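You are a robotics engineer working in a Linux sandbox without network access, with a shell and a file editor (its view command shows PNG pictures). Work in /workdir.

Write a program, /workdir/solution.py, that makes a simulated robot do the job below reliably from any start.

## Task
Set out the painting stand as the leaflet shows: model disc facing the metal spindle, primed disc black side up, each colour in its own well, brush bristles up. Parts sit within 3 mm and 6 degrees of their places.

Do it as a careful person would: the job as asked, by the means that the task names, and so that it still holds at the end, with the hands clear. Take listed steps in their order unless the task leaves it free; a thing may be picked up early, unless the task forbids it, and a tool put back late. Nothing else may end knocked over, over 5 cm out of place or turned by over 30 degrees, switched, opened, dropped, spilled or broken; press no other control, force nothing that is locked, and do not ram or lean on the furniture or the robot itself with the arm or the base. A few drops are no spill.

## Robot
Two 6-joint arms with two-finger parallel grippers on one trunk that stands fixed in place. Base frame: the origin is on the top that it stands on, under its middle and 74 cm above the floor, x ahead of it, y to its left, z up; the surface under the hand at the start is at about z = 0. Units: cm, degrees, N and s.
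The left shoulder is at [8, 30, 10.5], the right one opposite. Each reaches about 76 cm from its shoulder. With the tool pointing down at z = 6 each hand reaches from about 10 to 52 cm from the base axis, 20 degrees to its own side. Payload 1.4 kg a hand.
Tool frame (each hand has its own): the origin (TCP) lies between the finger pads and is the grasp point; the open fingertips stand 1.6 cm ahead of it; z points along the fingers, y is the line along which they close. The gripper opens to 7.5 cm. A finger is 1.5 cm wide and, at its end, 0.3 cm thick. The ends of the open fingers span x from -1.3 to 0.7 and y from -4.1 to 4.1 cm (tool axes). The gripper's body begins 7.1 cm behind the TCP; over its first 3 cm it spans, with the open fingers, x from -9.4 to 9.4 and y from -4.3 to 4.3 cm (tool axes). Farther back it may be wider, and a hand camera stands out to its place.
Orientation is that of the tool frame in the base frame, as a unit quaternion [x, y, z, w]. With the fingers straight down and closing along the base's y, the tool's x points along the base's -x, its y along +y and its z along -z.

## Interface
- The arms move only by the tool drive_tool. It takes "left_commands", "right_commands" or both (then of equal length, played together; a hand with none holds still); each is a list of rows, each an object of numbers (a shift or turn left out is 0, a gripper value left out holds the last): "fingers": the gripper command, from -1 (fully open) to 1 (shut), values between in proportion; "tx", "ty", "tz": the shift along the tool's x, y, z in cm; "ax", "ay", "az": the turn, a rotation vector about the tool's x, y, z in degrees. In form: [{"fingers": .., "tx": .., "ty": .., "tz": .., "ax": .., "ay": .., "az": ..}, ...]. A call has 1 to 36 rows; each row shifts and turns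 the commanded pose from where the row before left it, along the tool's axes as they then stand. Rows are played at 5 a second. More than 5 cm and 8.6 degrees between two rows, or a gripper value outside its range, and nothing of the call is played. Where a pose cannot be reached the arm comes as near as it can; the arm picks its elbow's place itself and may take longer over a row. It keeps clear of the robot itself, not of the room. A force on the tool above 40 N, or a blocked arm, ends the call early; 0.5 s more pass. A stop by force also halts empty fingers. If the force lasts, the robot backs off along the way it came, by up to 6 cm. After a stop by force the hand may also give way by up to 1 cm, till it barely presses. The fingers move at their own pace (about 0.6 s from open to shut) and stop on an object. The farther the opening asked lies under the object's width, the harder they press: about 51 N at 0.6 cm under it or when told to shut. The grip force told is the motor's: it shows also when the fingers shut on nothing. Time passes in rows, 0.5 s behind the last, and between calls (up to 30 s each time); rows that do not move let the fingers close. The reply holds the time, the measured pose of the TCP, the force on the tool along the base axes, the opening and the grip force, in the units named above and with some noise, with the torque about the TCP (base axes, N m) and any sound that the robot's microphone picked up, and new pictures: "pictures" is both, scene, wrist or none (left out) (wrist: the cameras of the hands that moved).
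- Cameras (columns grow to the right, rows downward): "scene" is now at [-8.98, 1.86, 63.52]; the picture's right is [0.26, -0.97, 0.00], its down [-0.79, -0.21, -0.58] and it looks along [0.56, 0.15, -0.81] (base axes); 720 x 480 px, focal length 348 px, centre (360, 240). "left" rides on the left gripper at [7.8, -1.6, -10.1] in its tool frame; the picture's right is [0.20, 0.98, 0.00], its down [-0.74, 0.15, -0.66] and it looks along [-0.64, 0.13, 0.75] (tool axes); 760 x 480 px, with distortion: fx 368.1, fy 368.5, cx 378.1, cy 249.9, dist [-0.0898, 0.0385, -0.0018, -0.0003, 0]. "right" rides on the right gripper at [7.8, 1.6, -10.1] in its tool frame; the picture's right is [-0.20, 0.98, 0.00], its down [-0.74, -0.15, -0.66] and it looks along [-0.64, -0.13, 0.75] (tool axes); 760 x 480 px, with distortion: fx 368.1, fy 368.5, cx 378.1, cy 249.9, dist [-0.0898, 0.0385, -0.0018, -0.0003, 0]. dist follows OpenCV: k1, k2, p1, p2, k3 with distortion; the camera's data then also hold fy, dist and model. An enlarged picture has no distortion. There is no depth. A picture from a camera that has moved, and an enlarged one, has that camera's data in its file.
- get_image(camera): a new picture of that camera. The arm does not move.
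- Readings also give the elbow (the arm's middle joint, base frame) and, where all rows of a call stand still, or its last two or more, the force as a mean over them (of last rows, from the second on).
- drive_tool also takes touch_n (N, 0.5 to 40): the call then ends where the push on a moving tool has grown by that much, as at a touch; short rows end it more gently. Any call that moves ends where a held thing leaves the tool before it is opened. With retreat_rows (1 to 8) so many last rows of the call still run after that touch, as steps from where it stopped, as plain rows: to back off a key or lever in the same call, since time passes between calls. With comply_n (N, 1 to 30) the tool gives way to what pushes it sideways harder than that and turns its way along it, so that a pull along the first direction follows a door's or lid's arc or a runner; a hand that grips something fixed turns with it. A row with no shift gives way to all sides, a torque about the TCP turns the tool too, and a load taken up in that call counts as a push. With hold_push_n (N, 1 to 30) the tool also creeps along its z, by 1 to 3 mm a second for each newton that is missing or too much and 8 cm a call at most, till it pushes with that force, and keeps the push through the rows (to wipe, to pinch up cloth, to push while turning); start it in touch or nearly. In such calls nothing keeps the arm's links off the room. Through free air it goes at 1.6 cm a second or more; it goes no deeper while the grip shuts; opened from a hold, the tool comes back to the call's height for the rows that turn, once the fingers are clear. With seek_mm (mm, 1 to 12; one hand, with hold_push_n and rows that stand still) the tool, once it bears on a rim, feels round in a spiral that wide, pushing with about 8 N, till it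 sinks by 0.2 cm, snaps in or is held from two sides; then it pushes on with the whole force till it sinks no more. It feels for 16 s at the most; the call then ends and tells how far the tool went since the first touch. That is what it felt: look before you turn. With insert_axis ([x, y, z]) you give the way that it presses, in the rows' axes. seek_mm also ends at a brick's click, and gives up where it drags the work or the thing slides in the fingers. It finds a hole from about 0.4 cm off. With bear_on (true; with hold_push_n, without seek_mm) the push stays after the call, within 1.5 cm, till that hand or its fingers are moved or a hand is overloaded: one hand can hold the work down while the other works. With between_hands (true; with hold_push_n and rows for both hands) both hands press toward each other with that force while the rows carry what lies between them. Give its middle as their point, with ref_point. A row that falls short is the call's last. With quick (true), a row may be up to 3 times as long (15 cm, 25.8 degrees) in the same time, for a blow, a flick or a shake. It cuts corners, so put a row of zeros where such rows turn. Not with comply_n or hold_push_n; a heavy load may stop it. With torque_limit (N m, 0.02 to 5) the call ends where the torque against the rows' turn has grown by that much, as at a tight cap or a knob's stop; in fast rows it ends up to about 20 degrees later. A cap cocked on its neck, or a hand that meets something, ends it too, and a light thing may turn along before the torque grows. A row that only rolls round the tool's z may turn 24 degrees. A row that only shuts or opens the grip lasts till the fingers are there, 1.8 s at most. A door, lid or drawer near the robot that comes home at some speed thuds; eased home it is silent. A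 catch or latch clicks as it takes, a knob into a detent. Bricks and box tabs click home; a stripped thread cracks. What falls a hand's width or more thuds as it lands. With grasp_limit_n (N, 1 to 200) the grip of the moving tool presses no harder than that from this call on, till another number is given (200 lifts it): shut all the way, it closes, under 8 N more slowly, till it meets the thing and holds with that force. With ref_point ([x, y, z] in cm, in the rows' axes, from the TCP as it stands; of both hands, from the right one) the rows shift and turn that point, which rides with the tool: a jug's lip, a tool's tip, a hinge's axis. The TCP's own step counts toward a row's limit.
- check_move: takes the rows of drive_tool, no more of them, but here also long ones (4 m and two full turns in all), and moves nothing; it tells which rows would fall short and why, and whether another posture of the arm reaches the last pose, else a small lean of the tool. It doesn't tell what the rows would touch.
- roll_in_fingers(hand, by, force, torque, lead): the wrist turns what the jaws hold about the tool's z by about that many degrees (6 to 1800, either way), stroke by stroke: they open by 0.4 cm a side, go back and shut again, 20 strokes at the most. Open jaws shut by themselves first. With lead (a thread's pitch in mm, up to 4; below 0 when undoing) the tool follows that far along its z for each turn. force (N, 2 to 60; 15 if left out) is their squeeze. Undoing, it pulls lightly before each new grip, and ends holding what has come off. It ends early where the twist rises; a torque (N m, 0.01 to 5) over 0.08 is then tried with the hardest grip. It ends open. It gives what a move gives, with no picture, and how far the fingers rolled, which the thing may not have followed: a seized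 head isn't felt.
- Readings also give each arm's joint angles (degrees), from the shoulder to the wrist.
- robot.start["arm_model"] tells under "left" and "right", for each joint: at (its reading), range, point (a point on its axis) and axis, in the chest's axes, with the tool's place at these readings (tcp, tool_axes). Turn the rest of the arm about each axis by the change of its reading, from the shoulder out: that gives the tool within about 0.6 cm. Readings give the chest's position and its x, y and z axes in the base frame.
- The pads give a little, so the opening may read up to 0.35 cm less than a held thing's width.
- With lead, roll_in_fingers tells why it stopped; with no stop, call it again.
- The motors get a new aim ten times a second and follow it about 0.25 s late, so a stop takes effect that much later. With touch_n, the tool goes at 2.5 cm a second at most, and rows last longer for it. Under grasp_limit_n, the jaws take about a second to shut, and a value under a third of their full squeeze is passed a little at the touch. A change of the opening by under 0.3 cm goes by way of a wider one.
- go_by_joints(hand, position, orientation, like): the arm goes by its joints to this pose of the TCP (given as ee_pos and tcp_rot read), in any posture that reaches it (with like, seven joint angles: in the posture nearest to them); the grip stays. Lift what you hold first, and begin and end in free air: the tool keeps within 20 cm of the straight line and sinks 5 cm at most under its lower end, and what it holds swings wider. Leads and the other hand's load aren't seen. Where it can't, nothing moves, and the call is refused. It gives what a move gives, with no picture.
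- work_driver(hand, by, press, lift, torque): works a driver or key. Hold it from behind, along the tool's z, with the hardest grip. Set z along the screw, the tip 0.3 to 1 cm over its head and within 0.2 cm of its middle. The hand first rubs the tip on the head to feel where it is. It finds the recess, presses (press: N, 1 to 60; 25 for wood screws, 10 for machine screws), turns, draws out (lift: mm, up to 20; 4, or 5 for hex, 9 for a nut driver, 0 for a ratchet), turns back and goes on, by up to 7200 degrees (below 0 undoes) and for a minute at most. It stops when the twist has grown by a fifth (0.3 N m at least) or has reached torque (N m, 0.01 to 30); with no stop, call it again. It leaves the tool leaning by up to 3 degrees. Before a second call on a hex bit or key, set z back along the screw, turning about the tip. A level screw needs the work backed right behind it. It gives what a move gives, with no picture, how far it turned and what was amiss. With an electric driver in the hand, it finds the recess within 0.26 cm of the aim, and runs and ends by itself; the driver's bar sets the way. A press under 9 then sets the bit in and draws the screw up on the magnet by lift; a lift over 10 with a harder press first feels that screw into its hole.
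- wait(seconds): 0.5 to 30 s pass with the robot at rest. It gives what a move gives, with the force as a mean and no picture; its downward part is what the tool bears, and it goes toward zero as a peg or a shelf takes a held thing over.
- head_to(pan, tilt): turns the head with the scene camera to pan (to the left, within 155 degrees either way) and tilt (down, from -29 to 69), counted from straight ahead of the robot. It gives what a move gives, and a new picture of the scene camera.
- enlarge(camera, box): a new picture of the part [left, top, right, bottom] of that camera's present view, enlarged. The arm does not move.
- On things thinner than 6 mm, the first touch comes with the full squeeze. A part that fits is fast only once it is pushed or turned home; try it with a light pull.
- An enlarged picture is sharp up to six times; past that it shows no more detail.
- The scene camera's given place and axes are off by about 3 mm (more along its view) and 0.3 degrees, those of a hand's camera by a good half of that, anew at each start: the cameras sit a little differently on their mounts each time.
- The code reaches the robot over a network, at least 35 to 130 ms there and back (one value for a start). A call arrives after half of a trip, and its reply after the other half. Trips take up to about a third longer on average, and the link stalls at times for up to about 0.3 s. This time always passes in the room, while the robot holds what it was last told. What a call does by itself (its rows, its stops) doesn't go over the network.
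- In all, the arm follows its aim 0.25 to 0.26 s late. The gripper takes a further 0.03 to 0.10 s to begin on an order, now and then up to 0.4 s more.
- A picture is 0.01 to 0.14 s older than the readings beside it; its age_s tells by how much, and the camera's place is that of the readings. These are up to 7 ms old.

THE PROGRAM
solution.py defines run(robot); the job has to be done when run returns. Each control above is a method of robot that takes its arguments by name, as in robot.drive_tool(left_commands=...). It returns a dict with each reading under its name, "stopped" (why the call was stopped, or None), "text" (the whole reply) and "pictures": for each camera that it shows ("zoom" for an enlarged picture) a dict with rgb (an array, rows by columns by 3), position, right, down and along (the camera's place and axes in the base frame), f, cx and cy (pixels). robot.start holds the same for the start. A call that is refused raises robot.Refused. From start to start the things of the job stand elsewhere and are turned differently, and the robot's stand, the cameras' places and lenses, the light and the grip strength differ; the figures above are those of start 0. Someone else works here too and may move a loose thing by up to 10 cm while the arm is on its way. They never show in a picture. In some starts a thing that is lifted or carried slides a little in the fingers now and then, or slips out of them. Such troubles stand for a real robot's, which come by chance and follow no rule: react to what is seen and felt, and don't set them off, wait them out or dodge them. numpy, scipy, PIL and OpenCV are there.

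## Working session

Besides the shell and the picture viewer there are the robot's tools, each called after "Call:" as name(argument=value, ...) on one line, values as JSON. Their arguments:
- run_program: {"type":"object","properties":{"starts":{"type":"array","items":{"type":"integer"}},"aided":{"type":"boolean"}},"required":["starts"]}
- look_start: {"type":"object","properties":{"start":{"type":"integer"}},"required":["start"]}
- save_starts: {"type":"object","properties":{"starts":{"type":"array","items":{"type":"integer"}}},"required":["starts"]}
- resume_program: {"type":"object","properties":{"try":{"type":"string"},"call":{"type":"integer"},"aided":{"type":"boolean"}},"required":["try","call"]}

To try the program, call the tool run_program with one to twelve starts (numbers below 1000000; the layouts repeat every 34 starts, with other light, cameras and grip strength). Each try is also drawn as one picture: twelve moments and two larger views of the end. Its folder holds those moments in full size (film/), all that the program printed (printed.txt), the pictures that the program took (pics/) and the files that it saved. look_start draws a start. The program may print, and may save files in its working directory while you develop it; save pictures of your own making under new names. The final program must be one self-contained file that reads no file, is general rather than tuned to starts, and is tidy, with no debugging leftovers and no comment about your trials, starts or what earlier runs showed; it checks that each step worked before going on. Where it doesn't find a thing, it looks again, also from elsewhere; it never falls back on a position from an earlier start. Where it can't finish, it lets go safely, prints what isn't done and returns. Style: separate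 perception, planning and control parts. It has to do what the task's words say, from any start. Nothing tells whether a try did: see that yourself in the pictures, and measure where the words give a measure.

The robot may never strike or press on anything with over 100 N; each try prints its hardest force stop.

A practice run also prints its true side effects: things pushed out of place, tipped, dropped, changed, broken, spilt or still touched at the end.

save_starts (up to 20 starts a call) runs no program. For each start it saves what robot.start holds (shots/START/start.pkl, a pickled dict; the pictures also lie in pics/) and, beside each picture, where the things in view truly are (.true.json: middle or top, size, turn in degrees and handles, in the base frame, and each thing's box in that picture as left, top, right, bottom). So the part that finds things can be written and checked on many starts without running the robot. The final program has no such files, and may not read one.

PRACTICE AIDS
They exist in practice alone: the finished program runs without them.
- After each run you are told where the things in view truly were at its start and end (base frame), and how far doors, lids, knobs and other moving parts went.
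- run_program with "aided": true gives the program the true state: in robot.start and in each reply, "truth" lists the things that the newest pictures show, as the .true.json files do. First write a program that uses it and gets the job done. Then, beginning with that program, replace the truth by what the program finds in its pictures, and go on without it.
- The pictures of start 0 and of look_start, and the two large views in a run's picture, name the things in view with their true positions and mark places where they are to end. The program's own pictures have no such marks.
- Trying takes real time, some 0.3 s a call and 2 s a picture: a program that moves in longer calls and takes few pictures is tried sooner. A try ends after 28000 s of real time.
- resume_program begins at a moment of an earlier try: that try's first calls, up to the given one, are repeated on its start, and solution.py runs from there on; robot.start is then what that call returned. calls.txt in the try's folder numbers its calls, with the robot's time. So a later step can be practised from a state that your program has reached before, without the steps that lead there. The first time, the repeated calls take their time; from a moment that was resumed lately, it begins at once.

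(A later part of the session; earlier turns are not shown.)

```bash
cd /workdir && ls && wc -l src/*.py && cat build.py
```

```text
build.py
exp
lib.py
mont.py
pics
runs
shots
solution.py
src
start0
tab.py
v
  174 src/a_geometry.py
  140 src/b_robot.py
  163 src/c_things.py
  477 total
"""build.py [tail.py ...] -> solution.py (src parts + optional dev tails); also writes lib.py (parts only)."""
import glob,sys
src='\n\n'.join(open(f).read() for f in sorted(glob.glob('/workdir/src/*.py')))
open('/workdir/lib.py','w').write(src)
if sys.argv[1:]!=['lib']: open('/workdir/solution.py','w').write(src+''.join('\n\n'+open(f).read() for f in sys.argv[1:]))
```

```bash
cd /workdir && cat src/a_geometry.py src/b_robot.py
```

```text
"""Sets out the painting stand as its leaflet shows.

Parts of this file: geometry, the robot's model, the things' models, perception, planning,
control and the job itself. Lengths are in cm and angles in radians. A pose is a 4 x 4 matrix,
and most functions also take stacks of them. A twist is a small shift and turn in a pose's own
axes; every covariance is that of such a twist.
"""
from collections import namedtuple

import cv2
import numpy as np
from scipy.linalg import block_diag
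from scipy.spatial.transform import Rotation

# ======================================================================================
# Geometry
# ======================================================================================

DEG = np.pi / 180
X, Y, Z = 0, 1, 2
UP = np.array([0.0, 0.0, 1.0])
SAME = np.eye(4)


def shift(x=0.0, y=0.0, z=0.0):
    offset = np.stack(np.broadcast_arrays(x, y, z), -1)
    pose = np.tile(SAME, offset.shape[:-1] + (1, 1))
    pose[..., :3, 3] = offset
    return pose


def turn(axis, angle):
    i, j = (axis + 1) % 3, (axis + 2) % 3
    pose = np.tile(SAME, np.shape(angle) + (1, 1))
    pose[..., i, i] = pose[..., j, j] = np.cos(angle)
    pose[..., j, i] = np.sin(angle)
    pose[..., i, j] = -pose[..., j, i]
    return pose


def twist(vector):
    pose = shift(vector[..., 0], vector[..., 1], vector[..., 2])
    turns = Rotation.from_rotvec(vector[..., 3:].reshape(-1, 3)).as_matrix()
    pose[..., :3, :3] = turns.reshape(vector.shape[:-1] + (3, 3))
    return pose


def inv(pose):
    result = pose.copy()
    result[..., :3, :3] = np.swapaxes(pose[..., :3, :3], -1, -2)
    result[..., :3, 3:] = -result[..., :3, :3] @ pose[..., :3, 3:]
    return result


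def between(start, end):
    """The twist that takes one pose to the other."""
    step = inv(start) @ end
    turns = Rotation.from_matrix(step[..., :3, :3].reshape(-1, 3, 3)).as_rotvec()
    return np.concatenate([step[..., :3, 3], turns.reshape(step.shape[:-2] + (3,))], -1)


def apart(start, end):
    """Distance and angle between two poses."""
    step = between(start, end)
    return norm(step[..., :3]), norm(step[..., 3:])


def carry(pose, points):
    return points @ np.swapaxes(pose[..., :3, :3], -1, -2) + pose[..., None, :3, 3]


def norm(vectors):
    return np.sqrt(np.einsum('...i,...i', vectors, vectors))


def unit(vectors):
    return vectors / np.maximum(norm(vectors), 1e-9)[..., None]


def along(origin, axis):
    """A pose whose z is the axis and whose y is level."""
    z = unit(np.asarray(axis, float))
    y = unit(np.cross(UP, z) + [0, 1e-7, 0])
    pose = shift(*origin)
    pose[:3, :3] = np.c_[np.cross(y, z), y, z]
    return pose


def spread(cm, degrees):
    """A covariance from standard deviations: one for all three axes, or one for each."""
    return np.diag(np.r_[np.ones(3) * cm, np.ones(3) * degrees * DEG] ** 2)


def spread_at(cov, offset):
    """The covariance of a pose that rides at an offset on a pose with the given covariance."""
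    back = inv(offset)
    adjoint = block_diag(back[:3, :3], back[:3, :3])
    adjoint[:3, 3:] = np.cross(back[:3, 3], back[:3, :3].T).T
    return adjoint @ cov @ adjoint.T


class Solid:
    """A box, or a cylinder about z, given by its middle's pose and its half sizes."""

    def __init__(self, pose, half, is_round=False):
        self.pose, self.half, self.is_round = pose, np.array(half, float), is_round

    def at(self, pose):
        return Solid(pose @ self.pose, self.half, self.is_round)

    def local(self, points):
        return (points - self.pose[:3, 3]) @ self.pose[:3, :3]

    def distance(self, points):
        p = np.abs(self.local(points))
        if self.is_round:
            gaps = [np.hypot(p[..., 0], p[..., 1]) - self.half[0], p[..., 2] - self.half[2]]
        else:
            gaps = [p[..., i] - self.half[i] for i in range(3)]
        outside = np.sqrt(sum(np.maximum(gap, 0) ** 2 for gap in gaps))
        return outside + np.minimum(np.maximum.reduce(gaps), 0)

    def hides(self, eye, points, margin):
        start, half = self.local(eye), self.half + margin
        way = self.local(points) - start + 1e-9
        middle, reach = -start / way, np.abs(half / way)
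        if self.is_round:
            square = (way[:, :2] ** 2).sum(1)
            nearest = -(way[:, :2] @ start[:2]) / square
            room = nearest ** 2 - (start[:2] @ start[:2] - half[0] ** 2) / square
            middle[:, :2] = nearest[:, None]
            reach[:, :2] = np.sqrt(np.maximum(room, 0))[:, None]
        return np.maximum((middle - reach).max(1), 0) < np.minimum((middle + reach).min(1), 1)


class Balls:
    """A body made of spheres."""

    def __init__(self, centres, radii):
        self.centres = np.asarray(centres, float)
        self.radii = np.ones(self.centres.shape[-2]) * radii

    @staticmethod
    def row(start, end, radius, count):
        return Balls(np.linspace(start, end, count), radius)

    @staticmethod
    def join(bodies):
        return Balls(np.concatenate([body.centres for body in bodies], -2),
                     np.concatenate([body.radii for body in bodies]))

    def at(self, pose):
        return Balls(carry(pose, self.centres), self.radii)

    def distance(self, points):
        squares = ((points ** 2).sum(-1)[..., None] + (self.centres ** 2).sum(-1)[..., None, :]
                   - 2 * points @ np.swapaxes(self.centres, -1, -2))
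        return (np.sqrt(np.maximum(squares, 0)) - self.radii).min(-1)

    def gap(self, body):
        return (body.distance(self.centres) - self.radii).min(-1)

    def hides(self, eye, points, margin):
        centres, length = self.centres - eye, norm(points - eye)[:, None]
        ahead = unit(points - eye) @ centres.T
        nearest = np.clip(ahead, 3.0, length)
        squares = (centres ** 2).sum(1) - 2 * nearest * ahead + nearest ** 2
        return (squares < (self.radii + margin) ** 2).any(1)


def block(x, y, bottom, top, half_x, half_y=None):
    """An upright box, or without half_y an upright cylinder."""
    half = (half_x, half_y or half_x, (top - bottom) / 2)
    return Solid(shift(x, y, (top + bottom) / 2), half, half_y is None)
# ======================================================================================
# The robot's model
# ======================================================================================

SIDES = {'left': 1, 'right': -1}
UPPER_ARM, FOREARM, FOREARM_BEND, WRIST = 26.4, 25.224, 13.76 * DEG, 7.41
SHOULDER_AHEAD = 2.0
WRIST_TO_TOOL = shift(4.4, 0, 16.62)
FULL_OPENING = 7.5
JOINT_LOW = np.array([-142, -70, 20, -85, -84, -115]) * DEG
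JOINT_HIGH = np.array([142, 112, 168, 86, 84, 115]) * DEG

# Cuts through a finger: tool z, its ends along tool x, and its thickness.
FINGER_CUTS = [(1.38, -0.6, 0.5, 0.42), (0.75, -1.2, 0.5, 0.58), (0.0, -2.0, 0.5, 0.78),
               (-0.8, -2.8, 0.55, 1.0), (-1.7, -3.7, 0.6, 1.3), (-2.8, -4.9, 0.7, 1.8),
               (-4.2, -6.4, 0.8, 2.3), (-6.0, -9.6, 1.0, 2.8)]
HAND_BODY = Balls.join(
    [Balls.row((-8.6, y, -7.9), (0.0, y, -7.9), 1.25, 5) for y in (-3.1, 0, 3.1)]
    + [Balls.row((-4.4, 0, -10.8), (-4.4, 0, -17.2), 3.3, 4), Balls([(-8, 0, -9.8)], 2.2)])
WRIST_BODY = Balls([(0, 0, 0), (-3.5, 0, 3), (-5, 0, WRIST), (-7.6, 0, WRIST)], [4.2, 3.4, 4, 4])
FOREARM_BODY = Balls.join([Balls.row((-4.5, 0, 5), (-0.8, 0, 22), 3.7, 6), Balls([(0, 0, 0)], 5.8)])
UPPER_BODY = Balls.row((0, 0, 0), (0, 0, 22), [5.3, 4.4, 3.9, 3.9, 4.2, 4.8], 6)
ROBOT_FIXED = ([block(0, 0, 0, 9, 5.4), Solid(along((-8.5, 0, 35), (-0.29, 0, 1)), (3, 3, 32), True)]
               + [block(6, y, 0, 1.0, 3.6, 10.1) for y in (30, -30)]
               + [block(6, y, 0, 9, 4.3) for y in (30, -30)])


def arm_base(hand):
    return shift(6, 30 * SIDES[hand], 10.5)


def links(hand, joints):
    """Poses of the upper arm, the forearm, the wrist and the tool."""
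    q = np.moveaxis(joints, -1, 0)
    upper = arm_base(hand) @ turn(Z, q[0]) @ shift(SHOULDER_AHEAD) @ turn(Y, q[1])
    fore = upper @ shift(z=UPPER_ARM) @ turn(Y, q[2] - FOREARM_BEND)
    wrist = fore @ shift(z=FOREARM) @ turn(Y, q[3] + FOREARM_BEND)
    return upper, fore, wrist, wrist @ shift(z=WRIST) @ turn(X, q[4]) @ turn(Z, q[5]) @ WRIST_TO_TOOL


def tool_pose(hand, joints):
    return links(hand, joints)[3]


def joints_for(hand, tool):
    """Inverse kinematics. Beyond the arm's reach the elbow comes out straight, so past its limit."""
    wrist = inv(arm_base(hand)) @ tool @ inv(WRIST_TO_TOOL)
    x, y, z = np.moveaxis(wrist[..., :3, 3], -1, 0)
    swing = np.arctan2(y, x)
    axes = turn(Z, -swing) @ wrist
    pitch = np.arctan2(axes[..., 0, 2], axes[..., 2, 2]) % (2 * np.pi)
    ahead, high = np.hypot(x, y) - SHOULDER_AHEAD - WRIST * np.sin(pitch), z - WRIST * np.cos(pitch)
    cosine = (ahead ** 2 + high ** 2 - UPPER_ARM ** 2 - FOREARM ** 2) / (2 * UPPER_ARM * FOREARM)
    bend = np.arccos(np.clip(cosine, -1, 1))
    shoulder = np.arctan2(ahead, high) - np.arctan2(FOREARM * np.sin(bend), UPPER_ARM + FOREARM * np.cos(bend))
    elbow = bend + FOREARM_BEND
    return np.stack([swing, shoulder, elbow, pitch - shoulder - elbow,
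                     -np.arcsin(np.clip(axes[..., 1, 2], -1, 1)),
                     np.arctan2(axes[..., 1, 0], axes[..., 1, 1])], -1)


def joint_room(joints):
    """How far each joint is from the nearer end of its range."""
    return np.minimum(joints - JOINT_LOW, JOINT_HIGH - joints)


def hand_body(hand, opening):
    """Fingers, gripper and camera in the tool's axes."""
    camera = (8.4, -1.7 * SIDES[hand], -11.0)
    bodies = [HAND_BODY, Balls([camera], 1.85), Balls.row((0, 0, -12), (6, camera[1], -11.4), 0.8, 4)]
    for z, low, high, thick in FINGER_CUTS:
        r = thick / 2
        for y in (opening / 2 + r, -opening / 2 - r):
            bodies.append(Balls.row((low + r, y, z), (high - r, y, z), r, 3 if z > 0 else 4))
    return Balls.join(bodies)


def arm_body(frames):
    return Balls.join([body.at(frame) for body, frame in zip((UPPER_BODY, FOREARM_BODY, WRIST_BODY), frames)])


class Calibration:
    """Where an arm truly is for its readings, learnt from where its camera finds itself.

    The unknowns are the joints' offsets, their sag under the arm's weight, the pose of the
    arm's base and the seat of the camera."""

    PRIOR = np.r_[np.full(6, 2 * DEG), np.array([0.01, 0.4, 0.4, 0.3, 0.3, 0.1]) * DEG,
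                  np.full(3, 0.7), np.full(3, 0.6 * DEG), np.full(3, 0.15), np.full(3, 0.2 * DEG)]
    PLAY = spread(0.07, 0.13)

    def __init__(self, hand, mount):
        self.hand, self.given_mount = hand, mount
        self.values, self.cov = np.zeros(len(self.PRIOR)), np.diag(self.PRIOR ** 2)
        self.sightings = []

    def bend(self, joints, values):
        upper, fore, wrist, tool = links(self.hand, joints)
        fall = np.cross(tool[..., :3, 2], -UP)
        loads = [np.zeros(joints.shape[:-1]), -(upper[..., 2, 0] + fore[..., 2, 0]) / 2, -fore[..., 2, 0],
                 (fall * wrist[..., :3, 1]).sum(-1), (fall * wrist[..., :3, 0]).sum(-1), -tool[..., 2, 1]]
        return values[..., :6] + values[..., 6:12] * np.stack(loads, -1)

    def base_error(self, values):
        return arm_base(self.hand) @ twist(values[..., 12:18]) @ inv(arm_base(self.hand))

    def links(self, joints, values=None):
        values = self.values if values is None else values
        base = self.base_error(values)
        return [base @ frame for frame in links(self.hand, joints + self.bend(joints, values))]

    def joints_for(self, tool):
        joints = joints_for(self.hand, inv(self.base_error(self.values)) @ tool)
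        return joints - self.bend(joints, self.values)

    @property
    def mount(self):
        return self.given_mount @ twist(self.values[18:])

    def camera_slopes(self, joints):
        """The camera's poses for a stack of postures, and their slopes along the unknowns."""
        trials = self.values + np.vstack([0 * self.PRIOR, 1e-5 * np.eye(len(self.PRIOR))])
        poses = self.links(joints[:, None], trials)[3] @ self.given_mount @ twist(trials[:, 18:])
        return poses[:, 0], np.swapaxes(between(poses[:, :1], poses[:, 1:]), 1, 2) / 1e-5

    def camera(self, joints):
        """The camera's pose and its covariance."""
        (pose,), (slopes,) = self.camera_slopes(joints[None])
        return pose, slopes @ self.cov @ slopes.T + spread_at(self.PLAY, self.given_mount)

    def learn(self, joints, camera, cov):
        self.sightings.append((joints, camera, np.linalg.inv(cov + spread_at(self.PLAY, self.given_mount))))
        joints, cameras, weights = (np.array(column) for column in zip(*self.sightings))
        for step in range(4):
            poses, slopes = self.camera_slopes(joints)
            errors = between(poses, cameras)
            misfit = np.einsum('ni,nij,nj->n', errors, weights, errors) * (step > 0)
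            pull = np.swapaxes(slopes, 1, 2) @ weights / (1 + misfit / 20)[:, None, None]
            self.cov = np.linalg.inv((pull @ slopes).sum(0) + np.diag(self.PRIOR ** -2))
            self.values = self.values + self.cov @ (np.einsum('nij,nj->i', pull, errors) - self.values / self.PRIOR ** 2)
```

```bash
cd /workdir && cat src/c_things.py && cat exp/cam0.py exp/fit0.py
```

```text
# ======================================================================================
# The things' models
# ======================================================================================
# An edge source is a function of the eye's place that gives points on visible edges, and the
# edges' directions there.


def lathe(profile, step, centre=(0, 0), creases=(), bare=()):
    """Outline of a body of revolution. The profile lists (radius, z) with the body on its left;
    rings named in creases show wherever they face the eye, and those in bare never do."""
    profile, centre = np.array(profile, float), np.r_[centre, 0]
    slopes = unit(np.diff(profile, axis=0))
    normals = np.c_[slopes[:, 1], -slopes[:, 0]]

    def edges(eye):
        eye = eye - centre
        far, bearing = max(np.hypot(eye[0], eye[1]), 1e-6), np.arctan2(eye[1], eye[0])
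        found = [np.zeros((0, 6))]
        for i, (radius, z) in enumerate(profile[:-1]):
            if i > 0 and i not in bare:
                points, ways = ring(radius, z, step)
                sight = np.c_[points[:, :2] @ eye[:2] / radius - radius, eye[2] - points[:, 2]]
                before, after = sight @ normals[i - 1] > 0, sight @ normals[i] > 0
                found.append(np.c_[points, ways][before | after if i in creases else before != after])
            count = int(norm(profile[i + 1] - profile[i]) / step)
            cosine = (radius - normals[i, 1] * (eye[2] - z) / (normals[i, 0] + 1e-9)) / far
            if count and normals[i, 0] > 0 and abs(cosine) < 1:
                line = np.linspace(profile[i], profile[i + 1], 2 * count + 1)[1::2]
                for angle in (bearing - np.arccos(cosine), bearing + np.arccos(cosine)):
                    plane = np.array([[np.cos(angle), np.sin(angle), 0], UP])
                    found.append(np.c_[line @ plane, np.tile(slopes[i] @ plane, (count, 1))])
        found = np.concatenate(found)
        return found[:, :3] + centre, found[:, 3:]
    return edges


def ring(radius, z, step):
    angles = np.linspace(0, 2 * np.pi, max(12, int(2 * np.pi * radius / step)), endpoint=False)
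    c, s = np.cos(angles), np.sin(angles)
    return np.c_[radius * c, radius * s, np.full(len(c), z)], np.c_[-s, c, 0 * c]


def line(start, end, step, facing=None):
    start, end = np.array(start, float), np.array(end, float)
    points = np.linspace(start, end, 2 * max(2, int(norm(end - start) / step)) + 1)[1::2]
    ways = np.tile(unit(end - start), (len(points), 1))

    def edges(eye):
        count = len(points) if facing is None or unit(eye - start) @ facing > 0.1 else 0
        return points[:count], ways[:count]
    return edges


def slab(x, y, bottom, top, half_x, half_y, corner, step):
    """The straight edges of a block with rounded corners."""
    sources = []
    for out, half_out, half_on in (((1, 0, 0), half_x, half_y), ((0, 1, 0), half_y, half_x)):
        for out in (np.array(out), -np.array(out)):
            on = np.cross(UP, out) * (half_on - corner)
            for z, facing in ((top, None), (bottom, out)):
                middle = np.array([x, y, z]) + out * half_out
                sources.append(line(middle - on, middle + on, step, facing))
    return sources


def well(x, y, radius, rim, floor):
    """A round pit: its rim and what shows of its floor's edge."""
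    points, ways = ring(radius, 0, 0.42)

    def edges(eye):
        sight = eye - (points + (x, y, floor))
        shows = norm((points + sight * (rim - floor) / sight[:, 2:])[:, :2]) < radius - 0.3
        return (np.vstack([points + (x, y, rim), points[shows] + (x, y, floor)]), np.vstack([ways, ways[shows]]))
    return edges


class Shape:
    """A kind of thing: its edges, the solids that fill it, and spheres for when it is carried."""

    def __init__(self, sources, solids, balls=None, own_cover=()):
        self.sources, self.solids, self.balls, self.own_cover = sources, solids, balls, own_cover

    def edges(self, eye):
        points, ways = (np.concatenate(column) for column in zip(*(source(eye) for source in self.sources)))
        shows = np.ones(len(points), bool)
        for solid in self.own_cover:
            shows &= ~solid.hides(eye, points, 0.15) | (solid.distance(points) < 0.2)
        return points[shows], ways[shows]


# The stand: origin under its middle, x toward the wells, y toward the slot.
STAND_TOP, WELL_FLOOR, PLATE_TOP, PIN_TOP = 2.6, 1.2, 8.32, 9.7
SPINDLE, SLOT, BRUSH_HOLE = (-7.8, -2.8), (-8.4, 7.4), (0.4, 4.5)
WELLS = {'white': (5.8, 6.4), 'blue': (12.4, 6.4), 'green': (5.8, 0.0), 'violet': (12.4, 0.0),
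         'red': (5.8, -6.4), 'yellow': (12.4, -6.4)}
SPINDLE_SOLIDS = [block(*SPINDLE, 2.6, 4.0, 2.25), block(*SPINDLE, 4.0, 7.6, 1.1),
                  block(*SPINDLE, 7.6, PLATE_TOP, 2.7), block(*SPINDLE, PLATE_TOP, PIN_TOP, 0.7)]
STAND = Shape(
    slab(0, 0, 0, STAND_TOP, 16, 9.8, 1.5, 0.6)
    + [well(x, y, 2.09, 2.49, WELL_FLOOR) for x, y in WELLS.values()] + [well(*BRUSH_HOLE, 0.48, 2.51, 0)]
    + [line((SLOT[0] - 4.2, y, 2.55), (SLOT[0] + 4.2, y, 2.55), 0.5) for y in (SLOT[1] - 0.16, SLOT[1] + 0.16)]
    + [line((x, SLOT[1] - 0.08, 2.55), (x, SLOT[1] + 0.08, 2.55), 1) for x in (SLOT[0] - 4.48, SLOT[0] + 4.48)]
    + [lathe([(0, 7.62), (2.7, 7.62), (2.7, PLATE_TOP), (0, PLATE_TOP)], 0.4, SPINDLE, creases=[2], bare=[1])],
    [block(0, 0, 0, STAND_TOP, 16, 9.8)] + SPINDLE_SOLIDS, own_cover=SPINDLE_SOLIDS)

# The board with the brush's block, the discs' holder, and the leaflet (origin at its lower edge).
BOARD_TOP, BLOCK = 0.9, (-3.6, 7.8)
BOARD = Shape(slab(0, 0, 0, BOARD_TOP, 10.5, 10.5, 1, 0.8) + slab(*BLOCK, BOARD_TOP, 3.5, 2.2, 1.8, 0.6, 0.5),
              [block(0, 0, 0, BOARD_TOP, 10.5, 10.5), block(*BLOCK, BOARD_TOP, 3.5, 2.2, 1.8)])
HOLDER_SLOTS = (-3.5, 3.5)
HOLDER = Shape(slab(0, 0, 0, 3.2, 6.5, 7, 0.8, 0.5), [block(0, 0, 0, 3.2, 6.5, 7)])
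SHEET = turn(X, 62 * DEG)
LEAFLET = Shape(
    [line(*carry(SHEET, np.array([(*a, 0), (*b, 0)])), 1.2)
     for x0, y0, x1, y1 in ((-21, 0.2, 21, 30), (5, 1.4, 16.3, 8.4), (-20, 9.8, 20, 18.6))
     for a, b in (((x0, y0), (x1, y0)), ((x0, y1), (x1, y1)), ((x0, y0), (x0, y1)), ((x1, y0), (x1, y1)))],
    [Solid(SHEET @ shift(0, 15, -0.3), (21, 15, 0.4)), block(0, 13, 0, 12, 19, 6.5), block(0, 9.6, 0, 1, 21, 9.6)])
WALL_BEHIND_LEAFLET = 19.3

# The parts: origin in the middle, z toward a jar's lid, a disc's painted face or the bristles.
JAR_RADIUS, JAR_HALF = 2.0, 2.3
JAR = Shape(
    [lathe([(0, -2.3), (1.76, -2.3), (1.96, -1.95), (1.97, 1.1), (1.99, 2.17), (1.89, 2.3), (0, 2.3)],
           0.22, creases=[3, 5])],
    [block(0, 0, -JAR_HALF, JAR_HALF, JAR_RADIUS)],
    Balls(np.vstack([ring(1.3, z, 1)[0][::2] for z in (-1.6, 0, 1.6)]), 0.8))
DISC_RADIUS = 6.0
DISC_PROFILE = [(0, -0.06), (DISC_RADIUS, -0.06), (DISC_RADIUS, 0.06), (0, 0.06)]
DISC = Shape([lathe(DISC_PROFILE, 0.25)], [block(0, 0, -0.07, 0.07, DISC_RADIUS)],
             Balls(np.vstack([ring(5.7, 0, 1.3)[0], ring(3, 0, 2)[0]]), 0.3))
BRUSH_HALF = 8.75
BRUSH = Shape(
    [lathe([(0, -8.75), (0.3, -8.75), (0.42, -8.45), (0.425, 2.3), (0.37, 3.85), (0.38, 5.2)], 0.2, creases=[4])]
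    + [line((x, 0, 6.3), (x, 0, 8.7), 0.3) for x in (-0.54, 0.54)] + [line((-0.4, 0, 8.75), (0.4, 0, 8.75), 0.2)],
    [block(0, 0, -BRUSH_HALF, BRUSH_HALF, 0.45)], Balls.row((0, 0, -8.3), (0, 0, 8.3), 0.5, 18))

# The parts in the leaflet's order, each with its shape and its place on the stand.
MODEL_DISC, PRIMED_DISC = 'model disc', 'primed disc'
PARTS = {MODEL_DISC: (DISC, shift(*SLOT, 6.7) @ turn(X, 90 * DEG)),
         PRIMED_DISC: (DISC, shift(*SPINDLE, PLATE_TOP + 0.06)),
         **{colour: (JAR, shift(x, y, WELL_FLOOR + JAR_HALF)) for colour, (x, y) in WELLS.items()},
         'brush': (BRUSH, shift(*BRUSH_HOLE, 0.4 + BRUSH_HALF))}
SHAPES = {'stand': STAND, 'board': BOARD, 'holder': HOLDER, 'leaflet': LEAFLET,
          **{name: shape for name, (shape, _) in PARTS.items()}}


class World:
    """The poses of the things that have been found and are not in a hand."""

    def __init__(self):
        self.poses = {}

    def solids(self, without=()):
        return ROBOT_FIXED + [solid.at(pose) for name, pose in self.poses.items() if name not in without
                              for solid in SHAPES[name].solids]

    def goal(self, name):
        return self.poses['stand'] @ PARTS[name][1]

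    def floors(self):
        """The flat-topped solids that a part can rest on."""
        return [SHAPES[name].solids[0].at(self.poses[name]) for name in ('stand', 'board', 'holder')
                if name in self.poses]
from kin0 import *
import cv2, json
np.set_printoptions(precision=2,suppress=True,linewidth=170)
class View:
    def __init__(s,p):
        s.rgb=p['rgb']; s.f=np.array([p['f'],p.get('fy',p['f'])]); s.c=np.array([p['cx'],p['cy']])-0.5; s.dist=p.get('dist')
        u,_,vt=np.linalg.svd(np.c_[p['right'],p['down'],p['along']]); s.T=pose(u@vt,p['position'])
    def pix(s,P):
        x=P[...,:2]/np.maximum(P[...,2:],0.5)
        if s.dist is not None:
            k1,k2,p1,p2,k3=s.dist; a,b=x[...,0],x[...,1]; r=a*a+b*b; g=1+r*(k1+r*k2)
            x=np.stack([a*g+2*p1*a*b+p2*(r+2*a*a),b*g+p1*(r+2*b*b)+2*p2*a*b],-1)
        return x*s.f+s.c
    def proj(s,P): return s.pix((P-s.T[:3,3])@s.T[:3,:3])
    def ray(s,u):
        u=(np.array(u,float)-s.c)/s.f
        if s.dist is not None: u=cv2.undistortPoints(u.reshape(-1,1,2),np.eye(3),np.array(s.dist)).reshape(u.shape)
        return np.concatenate([u,np.ones(u.shape[:-1]+(1,))],-1)@s.T[:3,:3].T
    def hit(s,u,z):
        d=s.ray(u); return s.T[:3,3]+d*((z-s.T[2,3])/d[...,2:])
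def load(f):
    p=json.load(open(f[:-4]+'.json')); p['rgb']=cv2.imread(f)[:,:,::-1].copy(); return View(p)
def app(T,P): return P@T[:3,:3].T+T[:3,3]
def rect(v,T,xr,yr,ppc,grid=True):
    X,Y=np.meshgrid(np.arange(xr[0],xr[1],1/ppc),np.arange(yr[1],yr[0],-1/ppc))
    u=v.proj(app(T,np.stack([X,Y,0*X],-1))).astype(np.float32)
    im=cv2.remap(v.rgb[:,:,::-1].copy(),u[...,0],u[...,1],cv2.INTER_CUBIC)
    if grid:
        for x in range(int(np.ceil(xr[0])),int(xr[1])+1):
            for y in range(int(np.ceil(yr[0])),int(yr[1])+1):
                cv2.circle(im,(int((x-xr[0])*ppc),int((yr[1]-y)*ppc)),2 if x%5==0 and y%5==0 else 0,(0,255,255),-1)
    return im
from cam0 import *
from scipy.optimize import least_squares
def twist(x): return pose(Rot.from_rotvec(x[3:]).as_matrix(),x[:3])
def inv(T): return np.linalg.inv(T)
def circle(c,r,n=32):
    a=np.arange(n)*2*np.pi/n; N=np.c_[np.cos(a),np.sin(a),0*a]; return np.array(c)+r*N,N
def seg(a,b,nrm,n):
    t=(np.arange(n)+.5)[:,None]/n; return np.array(a)*(1-t)+np.array(b)*t,np.tile(nrm,(n,1))
G0=dict(h=2.6,wx1=5.8,wx2=12.4,wy=6.4,wr=2.09,bx=.4,by=4.5,br=.48,sx=-8.4,sy=7.4,sl=4.48,sw=.165,px=-7.8,py=-2.8,ph=8.35,pr=2.7,wd=1.4,wr2=2.09,wz=2.5,bz=2.52,sz=2.55)
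def stand(g,eye):
    parts=[]; h=g['h']
    for s in(1,-1):
        for z in(h,0):
            P,N=seg([-14.5,9.8*s,z],[14.5,9.8*s,z],[0,s,0],30); parts.append((P,N,np.full(30,z>0 or eye[1]*s>11)))
            P,N=seg([16*s,-8.3,z],[16*s,8.3,z],[s,0,0],18); parts.append((P,N,np.full(18,z>0 or eye[0]*s>17.5)))
    for x in(g['wx1'],g['wx2']):
        for y in(-g['wy'],0,g['wy']):
            P,N=circle([x,y,g['wz']],g['wr']); parts.append((P,N,np.ones(32,bool)))
            P,N=circle([x,y,h-g['wd']],g['wr2']); Q=P+(eye-P)*(1.2/(eye[2]-P[:,2:])); parts.append((P,N,np.hypot(Q[:,0]-x,Q[:,1]-y)<1.7))
    P,N=circle([g['bx'],g['by'],g['bz']],g['br'],12); parts.append((P,N,np.ones(12,bool)))
    for s in(1,-1):
        P,N=seg([-12.6,g['sy']+s*g['sw'],g['sz']],[-4.2,g['sy']+s*g['sw'],g['sz']],[0,s,0],12); parts.append((P,N,np.ones(12,bool)))
        P,N=seg([g['sx']+s*g['sl'],g['sy']-.05,h],[g['sx']+s*g['sl'],g['sy']+.05,h],[s,0,0],2); parts.append((P,N,np.ones(2,bool)))
    P,N=circle([g['px'],g['py'],g['ph']],g['pr'],48); parts.append((P,N,np.ones(48,bool)))
    return [np.concatenate(a) for a in zip(*parts)]
def feat(v):
    if not hasattr(v,'F'):
        v.F=cv2.GaussianBlur(cv2.cvtColor(v.rgb.astype(np.float32)/255,cv2.COLOR_RGB2Lab),(0,0),0.7)*np.float32([1,1.5,1.5])
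    return v.F
def normals(v,X,P,N):
    u=v.pix(app(X,P)); t=v.pix(app(X,P+0.01*np.cross([0,0,1],N)))-u; n=np.c_[t[:,1],-t[:,0]]; return u,n/np.linalg.norm(n,axis=1)[:,None].clip(1e-9)
def search(v,u,n,R,mask):
    s=np.arange(-R-1,R+1.01,0.5); q=(u[:,None]+n[:,None]*s[:,None]).astype(np.float32)
    t=np.c_[-n[:,1],n[:,0]].astype(np.float32)[:,None]
    prof=sum(cv2.remap(feat(v),(q+k*t)[...,0],(q+k*t)[...,1],cv2.INTER_LINEAR,borderMode=cv2.BORDER_REPLICATE) for k in(-1,0,1))/3
    ok=cv2.remap(mask,q[...,0],q[...,1],cv2.INTER_NEAREST)[:,1:-1]>0
    g=np.linalg.norm(prof[:,2:]-prof[:,:-2],axis=2)*ok; s=s[1:-1]
    pk=(g[:,1:-1]>=g[:,2:])&(g[:,1:-1]>g[:,:-2])&(g[:,2:]>0)&(g[:,:-2]>0)
    sc=pk*np.minimum(g[:,1:-1],8)*np.exp(-.5*(s[1:-1]/R)**2); i=sc.argmax(1)+1; k=np.arange(len(u))
    a,b,c=g[k,i-1],g[k,i],g[k,i+1]; off=s[i]+0.25*(a-c)/np.minimum(a-2*b+c,-1e-6)
    return off,(sc.max(1)>1.2)
def fingermask(h):
    ims=[pickle.load(open(f'/workdir/shots/{s}/start.pkl','rb'))['pictures'][h]['rgb'].mean(2) for s in range(33)]
    m=(np.percentile(ims,70,axis=0)<125).astype(np.uint8); m[:165]=0
    n,l=cv2.connectedComponents(m); m=(l==l[470,380]).astype(np.uint8)
    return 1-cv2.dilate(m,np.ones((15,15),np.uint8))
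def coarse(v,X,g,mask,R=45):
    F=feat(v); gx=cv2.Sobel(F,-1,1,0)/8; gy=cv2.Sobel(F,-1,0,1)/8
    maps=[]
    for k in range(8):
        a=k*np.pi/8; m=np.linalg.norm(gx*np.cos(a)+gy*np.sin(a),axis=2)-1.5*np.linalg.norm(-gx*np.sin(a)+gy*np.cos(a),axis=2)
        maps.append(np.pad(cv2.GaussianBlur(cv2.dilate(np.clip(m/3,0,1).astype(np.float32)*mask,np.ones((5,5))),(0,0),2),R+1))
    maps=np.array(maps); best=(-1,); sh=np.arange(-R,R+1,3)
    for roll in np.radians(np.arange(-6,7,1.5)):
      for dz in (-1,0,1):
        Y=twist(np.array([0,0,dz,0,0,roll]))@X
        for it in range(2):
            P,N,vis=stand(g,inv(Y)[:3,3]); u,n=normals(v,Y,P,N); ok=vis&(u>0).all(1)&(u<np.array(mask.shape[::-1])-1).all(1)&(app(Y,P)[:,2]>2)
            u=u[ok].round().astype(int)+R+1; k=np.round(np.arctan2(n[ok,1],n[ok,0])/np.pi*8).astype(int)%8
            S=maps[k[:,None,None],u[:,1,None,None]+sh[:,None],u[:,0,None,None]+sh].sum(0)
            j,i=np.unravel_index(S.argmax(),S.shape); c=u.mean(0)-R-1
            a=v.ray(c)@v.T[:3,:3]; b=v.ray(c+[sh[i],sh[j]])@v.T[:3,:3]; w=np.cross(a,b)/np.linalg.norm(a)/np.linalg.norm(b)
            Y=twist(np.r_[0,0,0,w])@Y
        if S.max()>best[0]: best=(S.max(),Y)
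    return best[1]
def refine(v,X,g,mask,Rs=(8,5,3,2,2)):
    for R in Rs:
        P,N,vis=stand(g,inv(X)[:3,3]); u,n=normals(v,X,P,N); off,ok=search(v,u,n,R,mask); ok&=vis&(app(X,P)[:,2]>2)
        m=(u+n*off[:,None])[ok]; n=n[ok]; P=P[ok]
        r=least_squares(lambda x:((v.pix(app(twist(x)@X,P))-m)*n).sum(1),np.zeros(6),loss='cauchy',f_scale=R/5)
        X=twist(r.x)@X
    return X,ok,m,n,r.fun
def draw(v,X,g):
    im=v.rgb[:,:,::-1].copy(); P,N,vis=stand(g,inv(X)[:3,3])
    for u in v.pix(app(X,P[vis])):
        if abs(u).max()<2000: cv2.circle(im,tuple(u.round().astype(int)),1,(0,255,0),-1)
    return im
```

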